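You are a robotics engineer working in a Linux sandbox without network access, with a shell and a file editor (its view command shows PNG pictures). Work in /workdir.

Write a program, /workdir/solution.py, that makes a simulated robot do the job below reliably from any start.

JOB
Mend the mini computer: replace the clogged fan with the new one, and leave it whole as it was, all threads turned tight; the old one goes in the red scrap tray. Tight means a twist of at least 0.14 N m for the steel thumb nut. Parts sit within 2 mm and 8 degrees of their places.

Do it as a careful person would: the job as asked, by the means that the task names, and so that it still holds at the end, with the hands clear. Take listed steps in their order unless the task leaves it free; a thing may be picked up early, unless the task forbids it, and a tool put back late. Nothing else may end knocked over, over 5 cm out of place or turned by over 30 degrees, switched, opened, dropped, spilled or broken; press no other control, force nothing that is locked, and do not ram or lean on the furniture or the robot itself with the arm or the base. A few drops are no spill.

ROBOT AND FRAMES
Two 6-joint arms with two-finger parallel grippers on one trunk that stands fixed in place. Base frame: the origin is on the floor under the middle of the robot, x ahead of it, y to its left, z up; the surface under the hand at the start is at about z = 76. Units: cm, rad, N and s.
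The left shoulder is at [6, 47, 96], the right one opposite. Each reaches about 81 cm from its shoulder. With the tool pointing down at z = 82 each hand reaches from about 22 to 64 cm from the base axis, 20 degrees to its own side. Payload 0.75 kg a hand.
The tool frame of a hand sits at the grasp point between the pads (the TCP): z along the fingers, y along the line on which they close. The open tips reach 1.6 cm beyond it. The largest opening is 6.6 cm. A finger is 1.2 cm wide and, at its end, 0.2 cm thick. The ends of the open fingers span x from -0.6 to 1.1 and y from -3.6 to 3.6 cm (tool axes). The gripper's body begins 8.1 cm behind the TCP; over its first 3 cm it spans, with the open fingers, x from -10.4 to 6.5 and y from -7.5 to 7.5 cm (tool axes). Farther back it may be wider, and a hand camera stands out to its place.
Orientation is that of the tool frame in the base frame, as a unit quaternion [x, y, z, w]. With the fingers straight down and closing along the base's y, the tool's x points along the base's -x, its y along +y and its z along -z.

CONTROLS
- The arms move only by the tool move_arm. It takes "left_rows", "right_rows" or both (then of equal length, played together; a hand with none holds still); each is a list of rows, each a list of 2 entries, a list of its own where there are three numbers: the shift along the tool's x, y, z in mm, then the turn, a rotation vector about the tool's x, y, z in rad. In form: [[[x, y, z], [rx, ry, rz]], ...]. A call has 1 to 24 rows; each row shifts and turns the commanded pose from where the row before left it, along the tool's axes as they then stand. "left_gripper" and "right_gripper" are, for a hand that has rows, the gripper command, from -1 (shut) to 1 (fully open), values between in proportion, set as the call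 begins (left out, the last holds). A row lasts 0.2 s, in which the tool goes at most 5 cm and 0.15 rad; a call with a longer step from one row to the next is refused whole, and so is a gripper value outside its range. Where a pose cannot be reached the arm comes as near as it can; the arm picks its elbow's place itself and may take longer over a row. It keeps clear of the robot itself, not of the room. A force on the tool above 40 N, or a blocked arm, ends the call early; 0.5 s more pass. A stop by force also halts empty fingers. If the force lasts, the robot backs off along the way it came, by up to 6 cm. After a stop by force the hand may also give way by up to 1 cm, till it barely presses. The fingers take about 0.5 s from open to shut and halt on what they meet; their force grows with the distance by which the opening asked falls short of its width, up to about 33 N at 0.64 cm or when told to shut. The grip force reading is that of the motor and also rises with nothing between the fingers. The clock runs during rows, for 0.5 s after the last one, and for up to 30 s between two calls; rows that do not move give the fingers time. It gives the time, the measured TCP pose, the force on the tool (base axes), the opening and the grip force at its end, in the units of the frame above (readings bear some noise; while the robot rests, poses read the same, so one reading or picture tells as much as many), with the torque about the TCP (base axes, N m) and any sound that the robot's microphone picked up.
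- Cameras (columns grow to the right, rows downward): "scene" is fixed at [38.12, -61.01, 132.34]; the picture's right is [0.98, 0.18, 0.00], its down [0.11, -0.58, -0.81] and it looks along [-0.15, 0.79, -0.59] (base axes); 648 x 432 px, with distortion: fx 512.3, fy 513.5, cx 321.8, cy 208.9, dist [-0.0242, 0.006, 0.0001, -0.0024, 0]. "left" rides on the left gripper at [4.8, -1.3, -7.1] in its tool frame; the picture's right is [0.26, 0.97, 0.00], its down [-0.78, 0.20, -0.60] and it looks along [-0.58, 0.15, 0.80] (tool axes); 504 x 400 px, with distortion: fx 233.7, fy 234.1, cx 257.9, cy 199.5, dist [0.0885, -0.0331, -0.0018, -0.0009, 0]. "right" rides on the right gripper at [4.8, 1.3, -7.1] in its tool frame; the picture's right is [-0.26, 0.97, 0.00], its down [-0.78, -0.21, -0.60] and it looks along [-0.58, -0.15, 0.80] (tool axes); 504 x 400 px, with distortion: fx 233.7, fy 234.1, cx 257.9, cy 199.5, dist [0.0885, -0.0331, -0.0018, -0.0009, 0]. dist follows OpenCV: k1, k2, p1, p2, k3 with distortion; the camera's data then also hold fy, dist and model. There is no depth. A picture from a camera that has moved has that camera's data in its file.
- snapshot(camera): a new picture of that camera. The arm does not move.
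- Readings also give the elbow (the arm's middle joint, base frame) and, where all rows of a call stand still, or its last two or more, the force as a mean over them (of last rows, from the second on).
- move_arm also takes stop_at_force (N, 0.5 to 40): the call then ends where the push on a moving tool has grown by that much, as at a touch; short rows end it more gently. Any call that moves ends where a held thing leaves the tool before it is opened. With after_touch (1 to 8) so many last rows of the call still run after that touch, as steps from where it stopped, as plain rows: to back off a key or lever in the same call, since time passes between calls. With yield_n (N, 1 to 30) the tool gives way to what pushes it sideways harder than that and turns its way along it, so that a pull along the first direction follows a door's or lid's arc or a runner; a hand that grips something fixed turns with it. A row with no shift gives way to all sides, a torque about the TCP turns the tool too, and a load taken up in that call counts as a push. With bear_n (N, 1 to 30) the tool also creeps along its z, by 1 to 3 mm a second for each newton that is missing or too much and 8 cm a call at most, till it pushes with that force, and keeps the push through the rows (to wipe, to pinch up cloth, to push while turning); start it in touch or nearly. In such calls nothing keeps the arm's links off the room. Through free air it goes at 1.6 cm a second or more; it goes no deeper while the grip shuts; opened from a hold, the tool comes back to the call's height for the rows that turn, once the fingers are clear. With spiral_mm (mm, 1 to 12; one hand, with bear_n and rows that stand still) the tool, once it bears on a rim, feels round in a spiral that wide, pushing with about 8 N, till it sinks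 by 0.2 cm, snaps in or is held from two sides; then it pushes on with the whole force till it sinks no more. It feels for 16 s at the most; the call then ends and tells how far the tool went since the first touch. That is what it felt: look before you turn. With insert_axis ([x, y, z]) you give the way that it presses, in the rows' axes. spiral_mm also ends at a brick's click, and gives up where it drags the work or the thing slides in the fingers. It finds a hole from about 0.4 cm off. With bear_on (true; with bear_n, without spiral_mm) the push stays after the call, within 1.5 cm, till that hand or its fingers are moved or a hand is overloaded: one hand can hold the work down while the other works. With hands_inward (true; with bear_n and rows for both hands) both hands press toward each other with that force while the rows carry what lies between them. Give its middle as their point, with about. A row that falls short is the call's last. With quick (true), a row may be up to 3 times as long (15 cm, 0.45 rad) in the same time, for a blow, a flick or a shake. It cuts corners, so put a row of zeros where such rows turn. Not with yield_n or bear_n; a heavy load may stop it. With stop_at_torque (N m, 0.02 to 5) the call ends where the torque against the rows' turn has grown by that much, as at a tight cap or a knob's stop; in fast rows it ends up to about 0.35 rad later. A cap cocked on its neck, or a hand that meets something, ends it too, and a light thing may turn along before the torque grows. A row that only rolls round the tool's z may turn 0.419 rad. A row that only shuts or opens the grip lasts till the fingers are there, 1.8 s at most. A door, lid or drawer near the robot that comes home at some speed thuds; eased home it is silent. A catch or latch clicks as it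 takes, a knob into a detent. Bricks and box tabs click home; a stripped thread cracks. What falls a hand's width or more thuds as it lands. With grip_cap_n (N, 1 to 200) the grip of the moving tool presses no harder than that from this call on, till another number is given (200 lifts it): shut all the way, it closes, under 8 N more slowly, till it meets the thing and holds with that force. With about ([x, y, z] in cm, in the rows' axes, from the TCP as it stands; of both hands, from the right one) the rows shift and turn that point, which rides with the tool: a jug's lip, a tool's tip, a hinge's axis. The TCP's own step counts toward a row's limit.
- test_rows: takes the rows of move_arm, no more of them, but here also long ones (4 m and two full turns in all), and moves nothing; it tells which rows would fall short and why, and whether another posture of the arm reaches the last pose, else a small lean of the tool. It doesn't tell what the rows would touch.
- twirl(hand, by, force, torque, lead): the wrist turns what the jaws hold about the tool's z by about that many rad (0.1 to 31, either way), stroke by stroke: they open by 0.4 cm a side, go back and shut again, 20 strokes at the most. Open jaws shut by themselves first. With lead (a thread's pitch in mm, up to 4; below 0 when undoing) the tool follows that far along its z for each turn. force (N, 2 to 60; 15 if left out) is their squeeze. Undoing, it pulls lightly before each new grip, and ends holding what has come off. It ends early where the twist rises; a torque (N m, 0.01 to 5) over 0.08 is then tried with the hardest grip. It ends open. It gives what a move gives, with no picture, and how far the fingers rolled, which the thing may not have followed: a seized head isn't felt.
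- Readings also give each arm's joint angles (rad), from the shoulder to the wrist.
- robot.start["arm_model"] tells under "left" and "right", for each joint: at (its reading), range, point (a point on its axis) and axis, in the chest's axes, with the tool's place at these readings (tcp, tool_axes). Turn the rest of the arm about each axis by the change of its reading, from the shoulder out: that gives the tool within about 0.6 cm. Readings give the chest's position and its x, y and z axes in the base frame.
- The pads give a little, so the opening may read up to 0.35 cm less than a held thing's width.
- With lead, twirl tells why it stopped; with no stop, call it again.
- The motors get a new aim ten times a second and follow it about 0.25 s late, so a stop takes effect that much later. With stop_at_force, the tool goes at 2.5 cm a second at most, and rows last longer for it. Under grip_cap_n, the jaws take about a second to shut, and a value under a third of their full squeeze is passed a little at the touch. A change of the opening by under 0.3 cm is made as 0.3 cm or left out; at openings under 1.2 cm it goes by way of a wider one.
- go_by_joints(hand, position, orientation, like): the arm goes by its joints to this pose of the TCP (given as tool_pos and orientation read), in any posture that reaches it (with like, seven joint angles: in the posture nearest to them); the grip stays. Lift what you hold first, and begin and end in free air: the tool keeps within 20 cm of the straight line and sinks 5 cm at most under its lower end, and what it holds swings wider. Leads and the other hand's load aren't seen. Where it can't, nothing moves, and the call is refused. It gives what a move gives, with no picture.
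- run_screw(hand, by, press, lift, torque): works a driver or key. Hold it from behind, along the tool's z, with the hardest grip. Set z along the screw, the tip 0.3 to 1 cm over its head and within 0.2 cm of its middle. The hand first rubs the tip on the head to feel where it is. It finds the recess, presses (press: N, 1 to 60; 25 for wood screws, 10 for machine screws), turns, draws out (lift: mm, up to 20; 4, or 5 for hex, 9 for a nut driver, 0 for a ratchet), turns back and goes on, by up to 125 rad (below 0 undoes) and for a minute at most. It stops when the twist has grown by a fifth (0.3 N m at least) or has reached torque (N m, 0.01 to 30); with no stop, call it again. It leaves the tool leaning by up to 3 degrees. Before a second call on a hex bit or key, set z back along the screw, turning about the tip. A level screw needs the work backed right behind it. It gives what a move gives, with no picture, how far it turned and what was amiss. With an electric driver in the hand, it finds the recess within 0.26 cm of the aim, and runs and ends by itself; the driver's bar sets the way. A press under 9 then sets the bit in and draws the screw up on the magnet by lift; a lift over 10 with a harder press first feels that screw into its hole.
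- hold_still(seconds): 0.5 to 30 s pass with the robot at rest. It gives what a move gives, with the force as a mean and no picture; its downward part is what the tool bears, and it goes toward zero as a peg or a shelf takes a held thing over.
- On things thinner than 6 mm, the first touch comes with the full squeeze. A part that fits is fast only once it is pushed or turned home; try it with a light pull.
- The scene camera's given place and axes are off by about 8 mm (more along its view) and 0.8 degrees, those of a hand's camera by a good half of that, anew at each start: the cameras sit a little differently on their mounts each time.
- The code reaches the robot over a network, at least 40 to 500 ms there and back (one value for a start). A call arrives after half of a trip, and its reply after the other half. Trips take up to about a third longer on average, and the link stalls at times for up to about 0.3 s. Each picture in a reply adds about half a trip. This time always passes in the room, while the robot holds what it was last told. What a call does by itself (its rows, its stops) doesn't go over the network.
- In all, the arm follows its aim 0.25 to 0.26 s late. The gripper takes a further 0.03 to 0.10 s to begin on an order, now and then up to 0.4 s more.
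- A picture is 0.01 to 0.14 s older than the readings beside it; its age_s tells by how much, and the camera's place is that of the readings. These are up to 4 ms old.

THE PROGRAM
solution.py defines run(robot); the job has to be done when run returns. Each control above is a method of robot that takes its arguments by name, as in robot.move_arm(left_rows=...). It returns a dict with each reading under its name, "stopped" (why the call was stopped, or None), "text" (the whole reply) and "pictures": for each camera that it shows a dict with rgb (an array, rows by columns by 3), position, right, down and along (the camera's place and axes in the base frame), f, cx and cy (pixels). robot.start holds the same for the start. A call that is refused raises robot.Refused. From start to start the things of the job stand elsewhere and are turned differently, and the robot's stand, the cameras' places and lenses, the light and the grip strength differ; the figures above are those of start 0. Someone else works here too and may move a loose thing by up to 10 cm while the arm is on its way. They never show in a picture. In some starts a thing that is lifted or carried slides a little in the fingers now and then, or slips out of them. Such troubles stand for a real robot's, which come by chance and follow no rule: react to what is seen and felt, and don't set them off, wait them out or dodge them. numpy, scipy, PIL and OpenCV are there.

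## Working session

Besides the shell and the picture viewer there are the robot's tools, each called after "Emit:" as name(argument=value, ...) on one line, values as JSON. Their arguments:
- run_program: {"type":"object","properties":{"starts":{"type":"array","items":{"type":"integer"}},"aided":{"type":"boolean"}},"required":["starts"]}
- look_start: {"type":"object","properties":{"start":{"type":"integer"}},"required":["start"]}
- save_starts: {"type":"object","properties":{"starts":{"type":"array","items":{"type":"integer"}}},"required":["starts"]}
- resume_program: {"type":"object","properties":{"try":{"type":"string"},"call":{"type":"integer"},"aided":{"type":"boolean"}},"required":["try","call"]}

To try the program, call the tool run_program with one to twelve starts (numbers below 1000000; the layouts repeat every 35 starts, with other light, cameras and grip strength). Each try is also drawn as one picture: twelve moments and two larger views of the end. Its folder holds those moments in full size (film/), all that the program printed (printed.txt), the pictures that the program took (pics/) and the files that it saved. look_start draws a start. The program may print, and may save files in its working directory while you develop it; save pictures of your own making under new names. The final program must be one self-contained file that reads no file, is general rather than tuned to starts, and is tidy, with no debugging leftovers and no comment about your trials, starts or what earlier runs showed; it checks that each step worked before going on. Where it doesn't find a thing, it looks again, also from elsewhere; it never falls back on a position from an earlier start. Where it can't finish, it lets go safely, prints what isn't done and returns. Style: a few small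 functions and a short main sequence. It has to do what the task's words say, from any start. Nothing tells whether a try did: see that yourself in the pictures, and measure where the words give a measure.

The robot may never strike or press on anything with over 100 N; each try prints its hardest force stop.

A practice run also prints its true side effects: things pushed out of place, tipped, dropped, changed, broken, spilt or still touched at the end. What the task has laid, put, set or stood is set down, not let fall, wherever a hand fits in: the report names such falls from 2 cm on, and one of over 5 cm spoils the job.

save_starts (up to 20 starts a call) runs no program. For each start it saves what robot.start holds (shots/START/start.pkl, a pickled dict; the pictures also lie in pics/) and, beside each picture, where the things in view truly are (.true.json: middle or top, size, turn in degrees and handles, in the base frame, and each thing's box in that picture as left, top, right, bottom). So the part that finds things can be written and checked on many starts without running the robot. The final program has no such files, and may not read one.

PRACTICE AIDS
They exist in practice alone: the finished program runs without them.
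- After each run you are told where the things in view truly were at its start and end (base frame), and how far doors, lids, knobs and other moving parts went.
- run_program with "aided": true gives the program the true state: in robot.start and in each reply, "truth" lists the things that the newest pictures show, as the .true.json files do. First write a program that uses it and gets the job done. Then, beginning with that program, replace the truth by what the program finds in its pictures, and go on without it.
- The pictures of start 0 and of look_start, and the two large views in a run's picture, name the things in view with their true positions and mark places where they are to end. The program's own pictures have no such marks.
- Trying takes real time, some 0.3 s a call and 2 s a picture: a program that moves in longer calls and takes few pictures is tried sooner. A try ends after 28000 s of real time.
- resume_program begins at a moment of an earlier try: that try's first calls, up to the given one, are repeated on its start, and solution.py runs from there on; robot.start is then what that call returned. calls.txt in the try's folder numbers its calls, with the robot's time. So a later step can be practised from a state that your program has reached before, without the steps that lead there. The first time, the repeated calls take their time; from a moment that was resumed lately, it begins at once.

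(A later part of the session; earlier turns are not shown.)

```bash
cd /workdir/dev; cat src/c_picture.py src/d_arm.py
```

```text
# ---------------------------------------------------------------- pictures

class Picture:
    """A picture, scaled so that the wooden top reads about (1, 1, 1), and the matching of edge models in it."""

    def __init__(self, shot):
        self.shot = shot
        rgb = cv2.GaussianBlur(shot["rgb"].astype(np.float32), (0, 0), .7)
        red, green, blue = rgb.reshape(-1, 3).T
        wood = (red > 1.1 * blue) & (red < 1.4 * green) & (green > .97 * blue) & (green > 50)
        self.image = rgb / (np.median(rgb.reshape(-1, 3)[wood], 0) if wood.sum() > 500 else np.float32([170, 150, 130]))
        self.hidden = np.pad(np.zeros(np.subtract(rgb.shape[:2], 6), np.uint8), 3, constant_values=1)
        self.camera = from_axes(shot["position"], shot["right"], shot["down"], shot["along"])

    def project(self, points):
        """Pixels of points that are given in the camera's frame."""
        k1, k2, p1, p2, k3 = map(float, self.shot["dist"])
        depth = np.maximum(points[..., 2], .5)
        x, y = np.clip(points[..., 0] / depth, -1.6, 1.6), np.clip(points[..., 1] / depth, -1.6, 1.6)
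        r = x * x + y * y
        gain = 1 + r * (k1 + r * (k2 + r * k3)) + 2 * (p1 * y + p2 * x)
        return np.stack([self.shot["f"] * (x * gain + p2 * r) + self.shot["cx"],
                         self.shot["fy"] * (y * gain + p1 * r) + self.shot["cy"]], -1)

    @staticmethod
    def read(image, pixels):
        return cv2.remap(image, pixels.astype(np.float32), None, cv2.INTER_LINEAR, borderMode=cv2.BORDER_REPLICATE)

    def cover(self, pixels):
        """Leave out the hull of these pixels."""
        hull = cv2.convexHull(np.round(pixels).astype(np.int32))
        cv2.fillConvexPoly(self.hidden, hull, 1)
        cv2.polylines(self.hidden, [hull], True, 1, 8)

    def hide(self, pose, corners):
        points = apply(inv(self.camera) @ pose, corners)
        if points[:, 2].min() > 2:
            self.cover(self.project(points))

    @staticmethod
    def response(edges, change):
        """How well colour changes (..., edge, rgb) agree with the contrast expected at the edges."""
        weights = edges[:, 6:10].astype(np.float32)
        return np.einsum("...ec,ec->...e", change, weights[:, :3]) + weights[:, 3] * np.abs(change @ np.full(3, 1 / 3, np.float32))

    @staticmethod
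    def faces(edges, eyes):
        """Which edges show to cameras at these points of the model's frame."""
        outward = np.cross(edges[:, 3:6], [0, 0, 1])
        return (eyes @ outward.T - (edges[:, :3] * outward).sum(1)) * edges[:, 10] >= 0

    def contrast(self, edges, places, height, width):
        """For many places at once: how well the colours to both sides of the model's edges suit it."""
        view = inv(self.camera)
        cos, sin, zero = np.cos(places[:, 2]), np.sin(places[:, 2]), 0 * places[:, 2]
        turns = view[:3, :3] @ np.array([[cos, -sin, zero], [sin, cos, zero], [zero, zero, zero + 1]]).transpose(2, 0, 1)
        origins = apply(view, np.c_[places[:, :2], zero + TABLE + height])
        outward = width * np.cross(edges[:, 3:6], [0, 0, 1])
        inner, outer = (self.project(np.float32(points) @ np.float32(turns).transpose(0, 2, 1) + np.float32(origins[:, None]))
                        for points in (edges[:, :3] - outward, edges[:, :3] + outward))
        facing = self.faces(edges, -np.einsum("nij,ni->nj", turns, origins))
        seen = facing & (self.read(self.hidden, inner) + self.read(self.hidden, outer) == 0)
        response = self.response(edges, self.read(self.image, inner) - self.read(self.image, outer))
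        return (seen * response / (np.abs(response) + .12)).sum(1) / np.maximum(seen.sum(1), .6 * facing.sum(1) + 1)

    def scan(self, edges, height, middle, span, keep=4):
        """The likeliest distinct places within span (x, y, yaw) of middle, searched from coarse to fine."""
        radius = norm(edges[:, :2], axis=1).max()
        unit = np.array([1, 1, 1 / radius])
        width = min(.6, radius / 4)
        places = middle + np.array(list(itertools.product(*[width * u * np.arange(-(s // (width * u)), s // (width * u) + 1)
                                                            for s, u in zip(span, unit)])))
        for level in range(3):
            some = edges[::max(1, len(edges) // (50 << level))]
            scores = np.concatenate([self.contrast(some, part, height, width) for part in np.array_split(places, len(places) // 4000 + 1)])
            places, width = places[np.argsort(-scores)], width / 2
            if level < 2:
                around = np.array(list(itertools.product(*[(-1, 0, 1) if s else (0,) for s in span]))) * width * unit
                places = np.unique((places[:150, None] + around).reshape(-1, 3).round(4), axis=0)
        best = []
        while len(places) and len(best) < keep:
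            best.append(places[0])
            places = places[norm((places - places[0]) / unit, axis=1) > .45]
        return best

    def find_edges(self, edges, pose, reach):
        """For each edge of a model at a pose (camera frame): its pixel, its normal, the way to the nearest
        suitable edge in the picture, the weight of that find, and whether the edge is in view."""
        pixels = self.project(apply(pose, edges[:, :3]))
        along = self.project(apply(pose, edges[:, :3] + .01 * edges[:, 3:6])) - pixels
        along /= norm(along, axis=1)[:, None] + 1e-12
        normals = along[:, ::-1] * [-1, 1]
        offsets = np.arange(-reach - 1.5, reach + 1.6, .5)
        profile = sum(self.read(self.image, pixels + k * along + offsets[:, None, None] * normals) for k in (-1, 0, 1)) / 3
        slope = np.maximum(self.response(edges, profile[:-2] - profile[2:]), 0)
        peaks = (slope[1:-1] >= slope[:-2]) & (slope[1:-1] > slope[2:])
        offsets, each = offsets[2:-2], np.arange(len(edges))
        best = np.argmax(peaks * np.sqrt(slope[1:-1]) * np.exp(-.5 * (offsets / (.7 * reach + .5)) ** 2)[:, None], 0)
        before, top, after = (slope[best + k, each] for k in range(3))
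        ways = offsets[best] + .25 * np.clip((before - after) / np.minimum(before - 2 * top + after, -1e-9), -1, 1)
        seen = self.faces(edges, inv(pose)[:3, 3]) & (self.read(self.hidden, pixels[None])[0] == 0)
        return pixels, normals, ways, seen * peaks[best, each] * top ** 2 / (top ** 2 + .02 ** 2), seen

    def fit(self, edges, pose_for, start, reach=5):
        """Fit pose_for(x) to the picture, x being of unit variance beforehand. Gives the score, x and its covariance."""
        x, identity = np.array(start, float), np.eye(len(start))
        for reach in np.geomspace(reach, 1.5, 7):
            pose = pose_for(x)
            pixels, normals, ways, weights, seen = self.find_edges(edges, pose, reach)
            slopes = np.array([((self.project(apply(pose_for(x + 1e-4 * unit), edges[:, :3])) - pixels) * normals).sum(1) * 1e4
                               for unit in identity])
            change = 0 * x
            for _ in range(4):
                trust = weights / (1 + ((ways - change @ slopes) / (.3 * reach)) ** 2) ** 2 / 1.5 ** 2
                information = (slopes * trust) @ slopes.T + identity
                change = np.linalg.solve(information, slopes @ (trust * ways) - x)
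            x += change
        hits = weights @ np.exp(-.5 * ((ways - change @ slopes) / .7) ** 2)
        return hits / max(seen.sum(), .4 * self.faces(edges, inv(pose)[:3, 3]).sum() + 1), x, inv(information)


# ---------------------------------------------------------------- arms

JOINTS = [0, 1, 3, 4, 5, 6]
ENCODER_STEP = 2 * PI / 4096
STIFFNESS = np.array([100, 230, 250, 60, 60, 14.])
BIAS_DOUBT = np.array([.02, .03, .03, .06, .06, .06])
STROKE = 5.6
STILL = [[0, 0, 0], [0, 0, 0]]


class Arm:
    """Motion of a soft arm. True angles are readings plus a bias; each joint rests within a band of slack round its aim."""

    def __init__(self, robot, side):
        model, chest = robot.start["arm_model"][side], np.array(robot.start["chest position"])
        self.robot, self.side, self.sign = robot, side, 1 if side == "left" else -1
        self.zero, self.limits, self.axes, self.pivots = (np.array(model[key])[JOINTS] for key in ("at", "range", "axis", "point"))
        self.axes, self.pivots = self.axes / norm(self.axes, axis=1)[:, None], self.pivots + chest
        self.tool, self.shoulder = from_axes(model["tcp"] + chest, *model["tool_axes"]), self.pivots[0, :2]
        self.spin = -np.sign(self.axes[5] @ self.tool[:3, 2])
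        self.bias, self.heard = np.zeros(6), ""
        self.slack = np.array([[0, 3], [-5, 16], [2, 7], [0, 3], [-3, 4], [0, 4]]) / 1000
        self.slack_doubt = np.array([np.diag(pair) ** 2 for pair in [(3, 1), (10, 4), (5, 2), (3, 1), (4, 1.5), (2, 1)]]) / 1e6
        self.note(robot.start)
        self.aim, self.wanted = self.angles.copy(), self.angles.copy()

    def note(self, reply):
        self.heard += str(reply.get("heard", ""))
        if self.side + "_joint angles" in reply:
            self.angles = np.round(np.array(reply[self.side + "_joint angles"])[JOINTS] / ENCODER_STEP) * ENCODER_STEP
            self.opening = reply[self.side + "_grip_width"]
        return reply

    def chain(self, angles):
        """The tool's pose and the Jacobian."""
        pose, axes, pivots = np.eye(4), [], []
        for axis, pivot, angle in zip(self.axes, self.pivots, angles - self.zero):
            axes.append(pose[:3, :3] @ axis)
            pivots.append(apply(pose, pivot))
            turn = frame(pivot, axis * angle)
            turn[:3, 3] -= turn[:3, :3] @ pivot
            pose = pose @ turn
        pose = pose @ self.tool
        return pose, np.vstack([np.cross(axes, pose[:3, 3] - pivots).T, np.transpose(axes)])

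    def forward(self, angles):
        return self.chain(angles)[0]

    @property
    def pose(self):
        return self.forward(self.angles + self.bias)

    def solve(self, goal, seed=None, bend=.25, roll=3.0):
        """Angles that give a pose, with the elbow and the wrist well bent; None if there are none."""
        if norm(apply(goal, [0, 0, -20]) - self.pivots[1]) > 60.6 * np.cos(bend / 2):
            return None
        angles = self.zero.copy() if seed is None else seed.copy()
        for _ in range(50):
            pose, jacobian = self.chain(angles)
            change = np.linalg.solve(jacobian, np.r_[goal[:3, 3] - pose[:3, 3], turn_of(goal @ inv(pose))])
            angles += change * min(1, .4 / (np.abs(change).max() + 1e-12))
            if np.abs(change).max() < 1e-5:
                angles[5] = wrap(angles[5] - self.bias[5]) + self.bias[5]
                read = angles - self.bias
                inside = np.all((read > self.limits[:, 0] + .04) & (read < self.limits[:, 1] - .04))
                return angles if inside and min(read[2], read[4]) > .8 * bend and abs(read[5]) < roll else None
        return None

    def reaches(self, *poses):
        """Whether the arm has these poses with room to spare and its wrist clear of the trunk."""
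        return all(norm(apply(pose, [0, 0, -20])[:2]) > 23 and self.solve(pose, bend=.5, roll=2.75) is not None for pose in poses)

    def route(self, goal, step=2.5):
        """Joint readings along the straight way to a pose."""
        start = self.angles + self.bias
        end = self.solve(goal, start)
        if end is None:
            raise Trouble("a pose is out of reach")
        first, last = self.forward(start), self.forward(np.r_[end[:5], start[5]])
        count = int(max(*gap(first, last) / [step, .12], abs(end[5] - start[5]) / .13)) + 1
        angles, route = start, []
        for share in np.arange(1, count + 1) / count:
            angles = self.solve(between(first, last, share) @ frame(turn=[0, 0, self.spin * share * (start[5] - end[5])]), angles, .1)
            if angles is None:
                raise Trouble("the way is out of reach")
            route.append(angles - self.bias)
        return route

    def rows(self, aims):
        poses, rows = [self.forward(aim) for aim in [self.aim, *aims]], []
        for start, end in zip(poses, poses[1:]):
            count = int(max(gap(start, end) / [4.5, .14])) + 1
            parts = [between(start, end, i / count) for i in range(count + 1)]
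            rows += [[(10 * step[:3, 3]).tolist(), turn_of(step).tolist()] for step in (inv(a) @ b for a, b in zip(parts, parts[1:]))]
        return rows

    def send(self, rows, aim, **options):
        """Play rows that end at this aim. Tells whether a stop on torque came; any other stop is trouble."""
        self.aim = aim.copy()
        for first in range(0, len(rows), 24):
            reply = self.note(self.robot.move_arm(**{self.side + "_rows": rows[first:first + 24]}, **options))
            if reply["stopped"]:
                self.aim, self.wanted = self.angles.copy(), self.angles.copy()
                self.slack_doubt[:, 0, 0] += .004 ** 2
                if "stop_at_torque" in options and "torque" in reply["stopped"]:
                    return True
                raise Trouble(reply["stopped"])
        return False

    def go(self, goal, step=2.5, touching=False):
        """Move straight, leading each joint by its slack, and learn the slack from where the joints come to rest."""
        start, self.wanted = self.angles, self.angles.copy()
        lead, way, aims = self.aim - start, np.zeros(6), []
        for angles in self.route(goal, step):
            moving = np.abs(angles - self.wanted) > .0009
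            way[moving], self.wanted[moving] = np.sign(angles - self.wanted)[moving], angles[moving]
            lead = np.where(way, self.slack[:, 0] + way * self.slack[:, 1], lead)
            aims.append(self.wanted + lead)
        aims += [aims[-1], aims[-1], self.wanted + self.slack[:, 0]]
        self.send(self.rows(aims), aims[-1])
        travel = np.abs(self.angles - start)[:5].max()
        self.slack_doubt += np.diag([.0003 + .01 * travel, .0001 + .003 * travel]) ** 2
        at_edge = (way * (self.angles - start) > .002) | (way * (self.wanted - self.angles) > .002)
        for joint in [] if touching else np.flatnonzero(at_edge):
            edge, doubt = np.array([1, way[joint]]), self.slack_doubt[joint]
            gain = doubt @ edge / (edge @ doubt @ edge + .002 ** 2)
            self.slack[joint] += gain * (aims[-2][joint] - self.angles[joint] - edge @ self.slack[joint])
            self.slack[joint, 1] = max(self.slack[joint, 1], .002)
            self.slack_doubt[joint] -= np.outer(gain, edge @ doubt)

    def settle(self, goal, within=.15, step=2.5):
        for _ in range(3):
            self.go(goal, step)
            if gap(self.pose, goal)[0] < within:
                return

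    def press(self, force):
        """Bear down with about this force (N) at the pose last asked for."""
        aim = self.wanted + self.slack[:, 0] - self.chain(self.wanted)[1][2] * force / 100 / STIFFNESS
        self.send(self.rows([aim, aim]), aim)

    def relax(self):
        self.wanted = self.angles.copy()
        self.press(0)

    def roll(self, by, step=.41, **options):
        """Turn the wrist alone; counterclockwise from above is positive."""
        count, change = int(abs(by) / step) + 1, np.r_[np.zeros(5), self.spin * by]
        self.wanted = self.wanted + change
        return self.send([[[0, 0, 0], [0, 0, -by / count]]] * count + [STILL], self.aim + change, **options)

    def wind_up(self, by):
        """Roll as little as need be to leave the wrist room for a turn."""
        angle = self.spin * self.wanted[5]
        change = np.clip(angle, -STROKE / 2 - min(by, 0), STROKE / 2 - max(by, 0)) - angle
        if change:
            self.roll(change)

    def roll_for(self, goal):
        """The roll that gives the tool a pose's heading."""
        angles = self.solve(goal)
        return np.inf if angles is None else self.spin * (angles[5] - self.bias[5] - self.wanted[5])

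    def grip(self, opening):
        self.send([STILL], self.aim, **{self.side + "_gripper": float(np.clip(opening / 3.3 - 1, -1, 1))})

    def spheres(self, pose, opening):
        """Middles and radii of balls that cover the hand; the first four are the fingers."""
        balls = [(.4, s * (opening / 2 + out), z, r) for s in (-1, 1) for out, z, r in ((.4, -.3, .9), (1.1, -3.5, 1.7))]
        balls += [(0, y, -10, 3) for y in (-5, 0, 5)] + [(0, 0, z, 3.5) for z in (-14, -19)]
        balls = np.array(balls + [(-8.2, 0, -10.2, 2.9), (5.3, -1.3 * self.sign, -8, 1.8)])
        return apply(pose, balls[:, :3]), balls[:, 3]
```

```bash
cd /workdir/dev; cat src/e_hand.py src/f_table.py src/g_bench.py
```

```text
class Hand(Arm):
    """An arm with its camera, and what it holds."""

    def __init__(self, robot, side):
        super().__init__(robot, side)
        s = self.sign
        self.mount = from_axes([4.8, -1.27 * s, -7.06], [.2562 * s, .9666, 0], [-.7758, .2055 * s, -.5966], [-.5767, .1532 * s, .8025])
        self.bias_doubt, self.looked_at = np.diag(BIAS_DOUBT ** 2), self.angles
        self.load, self.in_hand, self.calibrated, self.partner = None, None, False, None

    def snapshot(self):
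        """A picture that belongs to the last readings: it is taken again if the arm has crept since."""
        for _ in range(4):
            shot = self.note(self.robot.snapshot(camera=self.side))["pictures"][self.side]
            if norm(apply(self.forward(self.angles), [4.8, -1.27 * self.sign, -7.06]) - shot["position"]) < .25:
                break
            self.note(self.robot.hold_still(seconds=.5))
        picture = Picture(shot)
        picture.camera = self.pose @ self.mount
        return picture

    def calibrate(self):
        """Find how the camera sits on the hand, from the outline of the fingers."""
        mount, doubt = self.mount, np.diag([.25, .25, .45, .005, .005, .005])
        for opening, guesses, reach in ((6.6, (-3, -1, 1, 3), 12), (2.2, (0,), 5)):
            self.grip(opening)
            picture, edges = self.snapshot(), finger_edges(self.opening)
            score, x, left = max((picture.fit(edges, lambda x: inv(mount @ frame(*np.split(doubt @ x, 2))), [*guess, 0, 0, 0], reach)
                                  for guess in itertools.product(guesses, repeat=3)), key=lambda fit: fit[0])
            if score < .75:
                return
            mount, doubt = mount @ frame(*np.split(doubt @ x, 2)), doubt @ np.linalg.cholesky(left)
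        self.mount, self.calibrated = mount, True

    def view(self, hide_load=True):
        picture = self.snapshot()
        picture.hidden[300:] = 1
        for sign in (-1, 1):
            pixels = picture.project(apply(inv(self.mount), finger_outline(self.opening, sign, 5.5, 0)))
            picture.cover(np.vstack([pixels, pixels[0] + [300 * sign, 0], pixels[0] + [300 * sign, 500], pixels[-1] + [0, 300]]))
        picture.hide(self.partner.pose, [[x * wide, y * wide, z] for z, wide in ((1.6, .8), (-5, 2.8)) for x in (-1, 1) for y in (-1, 1)])
        if self.load and hide_load:
            picture.hide(self.pose @ self.in_hand, self.load.corners())
        return picture

    def look(self, thing, zones=(), others=()):
        """Find a thing at its place or in some zones (middle, height, span). That corrects its place and the joints' bias.
        Tells whether it was seen."""
        picture, known = self.view(), np.r_[thing.place, thing.lie]
        guesses = [known] + [np.r_[place, thing.lie] for place in
                             picture.scan(thing.edges, thing.lie[0], thing.place, (1.3, 1.3, min(.2, thing.period)), 3)]
        for other in others:
            picture.hide(other.pose, other.corners() * [.7, .7, 1])
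        for middle, height, span in zones:
            guesses += [np.r_[place, height, 0, 0] for place in
                        picture.scan(thing.edges, height, np.r_[middle[:2], thing.place[2]], (span, span, thing.period / 2))]
        travel = (np.abs(self.angles - self.looked_at) * [1, 1, 1, 1, 1, .05]).max()
        loose = 1e-4 + thing.fallen * (1 if zones else .4)
        doubt = np.diag(np.r_[np.zeros(6), 1, 1, .1 if thing.period else 1e-4, loose * np.array([.5, .15, .15])] ** 2)
        doubt[:6, :6] = self.bias_doubt + np.eye(6) * (.003 + .02 * travel) ** 2
        spread, fits = np.linalg.cholesky(doubt), []
        for guess, reach in itertools.product(guesses, (4, 9)):
            def state(x, guess=guess):
                return np.split(np.r_[self.bias, guess] + spread @ x, [6, 9])

            def pose_for(x):
                bias, place, lie = state(x)
                return inv(self.forward(self.angles + bias) @ self.mount) @ on_table(place, *lie)

            score, x, left = picture.fit(thing.edges, pose_for, np.zeros(12), reach)
            fits.append((score - .004 * x @ x - .12 * (norm(guess - known) > 3 and not thing.fallen), *state(x), left))
        score, bias, place, lie, left = max(fits, key=lambda fit: fit[0])
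        if score > .42:
            self.bias, thing.place, thing.lie, self.looked_at = bias, place, lie, self.angles
            self.bias_doubt = (spread @ left @ spread.T)[:6, :6]
        return score > .42

    def check_load(self):
        """Measure how the held thing sits in the fingers. Gives its pose."""
        picture, pose, fits = self.view(hide_load=False), self.pose @ self.in_hand, []
        if abs(self.opening - self.load.size[1] + .12) > .45:
            raise Trouble(f"the {self.load.name} is not in the hand")
        spread = np.array([.25, .05, .15, .01, .08, .015])
        guesses = picture.scan(self.load.edges, pose[2, 3] - TABLE, place_of(pose), (.7, .7, 0), 2)
        for place in [place_of(pose), *guesses]:
            middle = self.in_hand[:3, 3] + self.pose[:3, :3].T @ np.r_[place[:2] - pose[:2, 3], 0]

            def in_hand(x, middle=middle):
                return frame(middle + (spread * x)[:3], (spread * x)[3:]) @ frame(turn=turn_of(self.in_hand))

            score, x, _ = picture.fit(self.load.edges, lambda x: inv(self.mount) @ in_hand(x), np.zeros(6), 4)
            fits.append((score - .004 * x @ x - .3 * abs(in_hand(x)[1, 3]), in_hand(x)))
        score, best = max(fits, key=lambda fit: fit[0])
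        if score > .35:
            self.in_hand = best
        return self.pose @ self.in_hand

    def left_behind(self, case, point, rise):
        """Whether a point of the case has stayed down while the hand rose from it."""
        picture, spread, fits = self.view(), np.array([.3, .3, .3, .05, .05, .04]), []
        for hung in (frame(), frame([0, 0, rise]), frame([0, 0, .56 * rise], [0, -rise * point[0] / 52, 0])):
            def pose(x, hung=hung):
                return case.pose @ hung @ frame(*np.split(spread * x, 2))

            score, x, _ = picture.fit(case.edges, lambda x: inv(picture.camera) @ pose(x), np.zeros(6), 6)
            fits.append((score - .004 * x @ x, apply(pose(x), point)[2] - TABLE - point[2]))
        score, risen = max(fits)
        return score > .4 and risen < rise / 2


class Top:
    """A map of where the table top is bare."""

    CELL, CORNER = .25, np.array([18, -48])

    def __init__(self):
        self.cells = np.dstack([*(np.indices((220, 384)) * self.CELL + self.CORNER[:, None, None]), np.full((220, 384), TABLE)])
        self.bare = np.zeros((220, 384), bool)

    def survey(self, picture, reach, things):
        """Enter what a picture shows within reach of its camera, leaving out what these things hide."""
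        for thing in things:
            picture.hide(thing.pose, thing.corners())
        points = apply(inv(picture.camera), self.cells)
        pixels = picture.project(points)
        red, _, blue = picture.image.transpose(2, 0, 1)
        level = picture.image.mean(2) + .01
        step = cv2.morphologyEx(np.log(level), cv2.MORPH_GRADIENT, np.ones((3, 3)))
        wooden = (blue < 1.12 * level) & (red < 1.2 * level) | (picture.shot["rgb"][..., 0] > 245)
        plain = (wooden & (level > .22) & (step < .14)).astype(np.uint8)
        plain = picture.read(cv2.erode(plain, np.ones((3, 3))), pixels) > 0
        seen = (picture.read(picture.hidden, pixels) == 0) & (points[..., 2] > 1) & (norm(points, axis=2) < reach)
        seen = cv2.erode(seen.astype(np.uint8), np.ones((3, 3))) > 0
        self.bare[seen] = plain[seen]

    def distance(self, thing):
        return thing.distance(self.cells + [0, 0, thing.lie[0]])

    def clear(self, thing, margin=1.2):
        self.bare |= self.distance(thing) < margin

    def room(self, points, things, lifted):
        """How far points are from anything or the top's edge, counting these things in and the lifted one out."""
        bare = self.bare | (lifted.place is not None and self.distance(lifted) < 1.2)
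        beside = np.zeros_like(bare)
        for thing in things:
            bare &= self.distance(thing) > .1
            beside |= self.distance(thing) < 4
        parts = cv2.connectedComponents(np.pad(bare[1:-1, 1:-1], 1).astype(np.uint8), connectivity=4)[1]
        top = parts == np.bincount(parts[beside & (parts > 0)], minlength=2)[1:].argmax() + 1
        room = cv2.distanceTransform(top.astype(np.uint8), cv2.DIST_L2, 5) * self.CELL
        return Picture.read(room, (points[..., 1::-1] - self.CORNER[::-1]) / self.CELL)


# ---------------------------------------------------------------- finding and moving things

class Bench:
    """The hands, the things and the ways to find, take and put them. A part that is on the case or in a hand has no place."""

    def __init__(self, robot):
        self.robot, self.top = robot, Top()
        self.hands = [Hand(robot, side) for side in ("left", "right")]
        self.hands[0].partner, self.hands[1].partner = self.hands[::-1]
        tilts = (0, .25, -.25, .5, -.5)
        self.case = Thing("case", SHUT_CASE, (12.2, 5.8, 4.6), PI, 1.2, tilts)
        self.lid = Thing("lid", LID, (12.2, 5.8, .8), PI, .3)
        self.nuts = [Thing("nut", NUT, (2.1, 2.1, 1.3), 0, along=.15, seat=[end * STUD, 0, LID_TOP]) for end in (1, -1)]
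        self.old_fan = Thing("old fan", OLD_FAN, (4, 4, 1), PI / 2, tilts=tilts, seat=[0, 0, SEAT])
        self.new_fan = Thing("new fan", NEW_FAN, (4, 4, 1), PI / 2, tilts=tilts)
        self.tray = Thing("tray", TRAY, (8.5, 10, 2.2), PI)
        self.worker, self.home, self.undone = None, None, dict.fromkeys(self.nuts, 0.0)

    def others(self, *but):
        things = [self.case, self.lid, *self.nuts, self.old_fan, self.new_fan, self.tray]
        return [thing for thing in things if thing.place is not None and thing not in but]

    def nearest_hand(self, thing):
        return min(self.hands, key=lambda hand: norm(thing.place[:2] - hand.shoulder))

    def travel(self, hand, goal):
        """Go to a pose: straight if it is all but above or below, else up, across and down."""
        start = hand.pose
        if norm((goal - start)[:2, 3]) > .8 or gap(start, goal)[1] > .2:
            lowest = [[0, 0, 1.6]] if hand.load is None else apply(hand.in_hand, hand.load.corners())
            way = np.linspace(start[:3, 3], goal[:3, 3], 20) * [1, 1, 0] + [0, 0, TABLE]
            near_case = self.case.place is not None and self.case.distance(way).min() < 8
            floor = TABLE + (1 if hand.load is self.case else 6 if near_case else 3.5)
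            for pose in (start, goal):
                rise = floor - apply(pose, lowest)[:, 2].min()
                if rise > .2:
                    hand.settle(raised(pose, rise), .4)
        hand.go(goal, 2.5 if gap(hand.pose, goal)[0] > 5 else .7)

    def rest(self, hand):
        goal = on_table((25, 33 * hand.sign, 0), 18) @ grasp(0, 0)
        if gap(hand.pose, goal)[0] > 4:
            self.travel(hand, goal)

    def use(self, hand):
        self.rest(hand.partner)
        return hand

    def overlook(self, hand, place, height):
        """Take the hand to three views of a place, one after another."""
        way = place[:2] - hand.shoulder
        middle = hand.shoulder + way * min(1, 51 / norm(way))
        for turn in (0, 2.1, -2.1):
            yaw = np.arctan2(way[1], way[0]) + turn
            self.travel(hand, on_table((*middle, yaw), height) @ grasp(0, 0) @ frame([3, 0, 0]))
            yield

    def spot(self, thing, picture):
        """Search the whole top for a thing in a picture of the scene camera."""
        spread = np.array([1, 1, 1.5, .02, .02, .1])
        for other in self.others(thing):
            picture.hide(other.pose, other.corners() * [.6, .6, 1])
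        middle = np.array([43, 0, 0 if thing.place is None else thing.place[2]])
        score, place = max(((picture.fit(thing.edges, lambda x: inv(picture.camera) @ on_table(place) @ frame(*np.split(spread * x, 2)),
                                         np.zeros(6), 3)[0] + picture.contrast(thing.edges, place[None], 0, .2)[0], place)
                            for place in picture.scan(thing.edges, 0, middle, (24, 40, thing.period / 2))), key=lambda fit: fit[0])
        if score > .8:
            thing.lay(place)
        return score > .8

    def scene(self):
        for hand in self.hands:
            self.rest(hand)
        return Picture(self.robot.snapshot(camera="scene")["pictures"]["scene"])

    def find(self, hand, thing):
        """See a thing from where the hand is, else from higher up and other sides, else with the scene camera."""
        zones, others = [(thing.place, thing.lie[0], 14)], self.others(thing)
        if thing.fallen:
            zones = [(thing.place, 0, 14)] + [(self.case.place, height, 8) for height in (SEAT, RIM, LID_TOP, STUD_TOP) if thing is not self.case]
            others = [other for other in others if other not in (self.case, self.tray)]
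        if hand.look(thing, zones, others):
            return
        if hand.load is None:
            for _ in self.overlook(hand, thing.place, 14):
                if hand.look(thing, zones, others):
                    return
            self.spot(thing, self.scene())
        raise Trouble(f"the {thing.name} is not where it was")

    def align(self, hand, thing, pose, within=.12):
        """Bring the tool to a pose given in a thing's frame, looking at the thing after each move."""
        for _ in range(5):
            self.travel(hand, thing.pose @ pose)
            if not hand.look(thing):
                raise Trouble(f"the {thing.name} is out of sight")
            miss = (thing.pose @ pose - hand.pose)[:3, 3]
            if norm(miss * [1, 1, .5]) < within:
                return

    def approach(self, hand, thing, pose, above, higher=4):
        """Come over a thing, find it and stop a little above a pose given in its frame."""
        self.travel(hand, raised(thing.pose @ pose, above + higher))
        self.find(hand, thing)
        self.align(hand, thing, raised(pose, above), .2)

    def clearance(self, hand, pose, opening, *but):
        """The least gap between the hand and the things, or what may lie low on the table."""
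        middles, radii = hand.spheres(pose, opening)
        return min([(middles[4:, 2] - radii[4:]).min() - TABLE - 2.4] + [(thing.distance(middles) - radii).min() for thing in self.others(*but)])

    def effort(self, hand, pose, thing, *but):
        """How awkward it is to hold a thing at a pose: tilted, cramped, or with the hand's bulk toward the back of the desk."""
        clearance = self.clearance(hand, pose, thing.size[1] + 1, thing, *but)
        if clearance < .3 - thing.fallen or not hand.reaches(pose, raised(pose, 6)):
            return np.inf
        return 6 * norm(pose[:2, 2]) + 4 * max(0, 1.5 - clearance) - pose[0, 0]

    def room(self, thing, places):
        """How much more room than it needs a thing has at each place, with the fingers at its sides."""
        half = thing.size[:2] / 2
        spots = [complex(x, y) for x, y in itertools.product(*(np.linspace(-h, h, int(1.4 * h) + 2) for h in half))]
        spots = np.r_[spots, (half[1] + 1) * 1j ** np.arange(4)][:, None] * np.exp(1j * places[:, 2]) + places[:, :2] @ [1, 1j]
        return self.top.room(np.dstack([spots.real, spots.imag]), self.others(thing), thing).min(0) - .8

    def free_places(self, thing, cost):
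        """The places where a thing has room, and their costs, which favour the roomy ones."""
        places = np.array(list(itertools.product(range(28, 58), range(-36, 37), np.arange(12) * PI / 6)), float)
        room = self.room(thing, places)
        return places[room > 0], (cost(places) - 3 * np.minimum(room, 2.5))[room > 0]

    def best_place(self, hand, thing, hold, places, costs, height=0.0):
        """The least cost, and its place, among the places that a hand reaches with a given hold on a thing."""
        wrist = apply(hold, [0, 0, -20])
        cos, sin = np.cos(places[:, 2]), np.sin(places[:, 2])
        radii = norm(places[:, :2] + np.c_[cos * wrist[0] - sin * wrist[1], sin * wrist[0] + cos * wrist[1]] - hand.shoulder, axis=1)
        best = np.inf, None
        for i in [i for i in np.argsort(costs) if 30 < radii[i] < 57.5][:60]:
            if costs[i] - 1 < best[0]:
                effort = self.effort(hand, on_table(places[i], height) @ hold, thing, *[self.tray] * (height > 0))
                best = min(best, (costs[i] + effort, places[i]), key=lambda option: option[0])
        return best

    def choose(self, thing, cost):
        """The hand and the grasp for taking a thing; cost(hand, grasp) tells what comes of each."""
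        under = [other for other in self.others(thing) if other.distance(thing.pose[:3, 3]) < .1]
        in_way = np.vstack([apply(self.case.pose, POSTS)] + [apply(other.pose, other.edges[:, :3]) for other in under])
        options = [(np.inf, None, None)]
        for hand, hold in itertools.product(self.hands, thing.grasps):
            effort = self.effort(hand, thing.pose @ hold, thing, *under)
            if effort < np.inf:
                fingers = [[.4, side * (thing.size[1] / 2 + .8 + .4 * up), 1.2 - up] for side in (-1, 1) for up in (0, 1, 2)]
                cramped = max(0, 1.5 - norm(apply(thing.pose @ hold, fingers)[:, None] - in_way, axis=2).min()) if under else 0
                options.append((effort + 10 * cramped + cost(hand, hold), hand, hold))
        return min(options, key=lambda option: option[0])[1:]

    def close_on(self, hand, thing, pose):
        """Shut the fingers on a thing that is at a pose."""
        hand.grip(0)
        if abs(hand.opening - thing.size[1] + .12) > .35:
            raise Trouble(f"the fingers missed the {thing.name}")
        hand.in_hand = inv(hand.pose) @ pose
        hand.in_hand[1, 3] = 0
        if thing.place is not None and not thing.fallen:
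            self.top.clear(thing)
        hand.load = thing
        thing.lay(None)

    def take(self, hand, thing, hold):
        self.use(hand).grip(thing.size[1] + 1.5)
        self.approach(hand, thing, hold, thing.size[2] + .6 - apply(hold, [0, 0, 1.6])[2])
        self.align(hand, thing, hold, .17)
        self.close_on(hand, thing, thing.pose)

    def release(self, hand, rise):
        thing, hand.load = hand.load, None
        hand.relax()
        hand.grip(thing.size[1] + .8)
        hand.settle(raised(hand.pose, rise), .5, 1)

    def set_down(self, hand, place, height=0.0):
        thing = hand.load
        hand.check_load()
        self.travel(hand, on_table(place, height + .6) @ inv(hand.in_hand))
        hand.go(on_table(place, height - .25) @ inv(hand.in_hand), .3, touching=True)
        thing.lay(place_of(hand.pose @ hand.in_hand), height)
        self.release(hand, thing.size[2] + 2.5)
        if not hand.look(thing):
            thing.fallen = True
            raise Trouble(f"the {thing.name} is not where it was put")

    def park(self, hand, cost):
        """Set the held thing down at the free place that costs least, after a look that it is still free."""
        thing = hand.load
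        for _ in range(4):
            _, place = self.best_place(hand, thing, inv(hand.in_hand), *self.free_places(thing, cost))
            if place is None:
                break
            self.travel(hand, on_table(place, 3.6) @ inv(hand.in_hand))
            self.top.survey(hand.view(), 24, self.others())
            if self.room(thing, place[None])[0] > -.4:
                return self.set_down(hand, place)
        raise Trouble(f"there is no room for the {thing.name}")

    def put_aside(self, hand):
        self.park(hand, lambda places: norm(places[:, :2] - self.case.place[:2], axis=1) + .6 * norm(places[:, :2] - hand.shoulder, axis=1))

    def pass_on(self, thing, receiver):
        """Move a thing nearer to a hand's shoulder, with the hand that holds it or else the one best fit for it."""
        origin = self.case.place if thing.place is None else thing.place

        def cost(places):
            return 3 * np.maximum(norm(places[:, :2] - receiver.shoulder, axis=1) - 54, 0) + .3 * norm(places[:, :2] - origin[:2], axis=1)

        hand = next((hand for hand in self.hands if hand.load is thing), None)
        if hand is None:
            places, costs = self.free_places(thing, cost)
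            hand, hold = self.choose(thing, lambda hand, hold: self.best_place(hand, thing, hold, places, costs)[0])
            if hand is None:
                raise Trouble(f"the {thing.name} is out of reach")
            self.take(hand, thing, hold)
        self.park(hand, cost)
```

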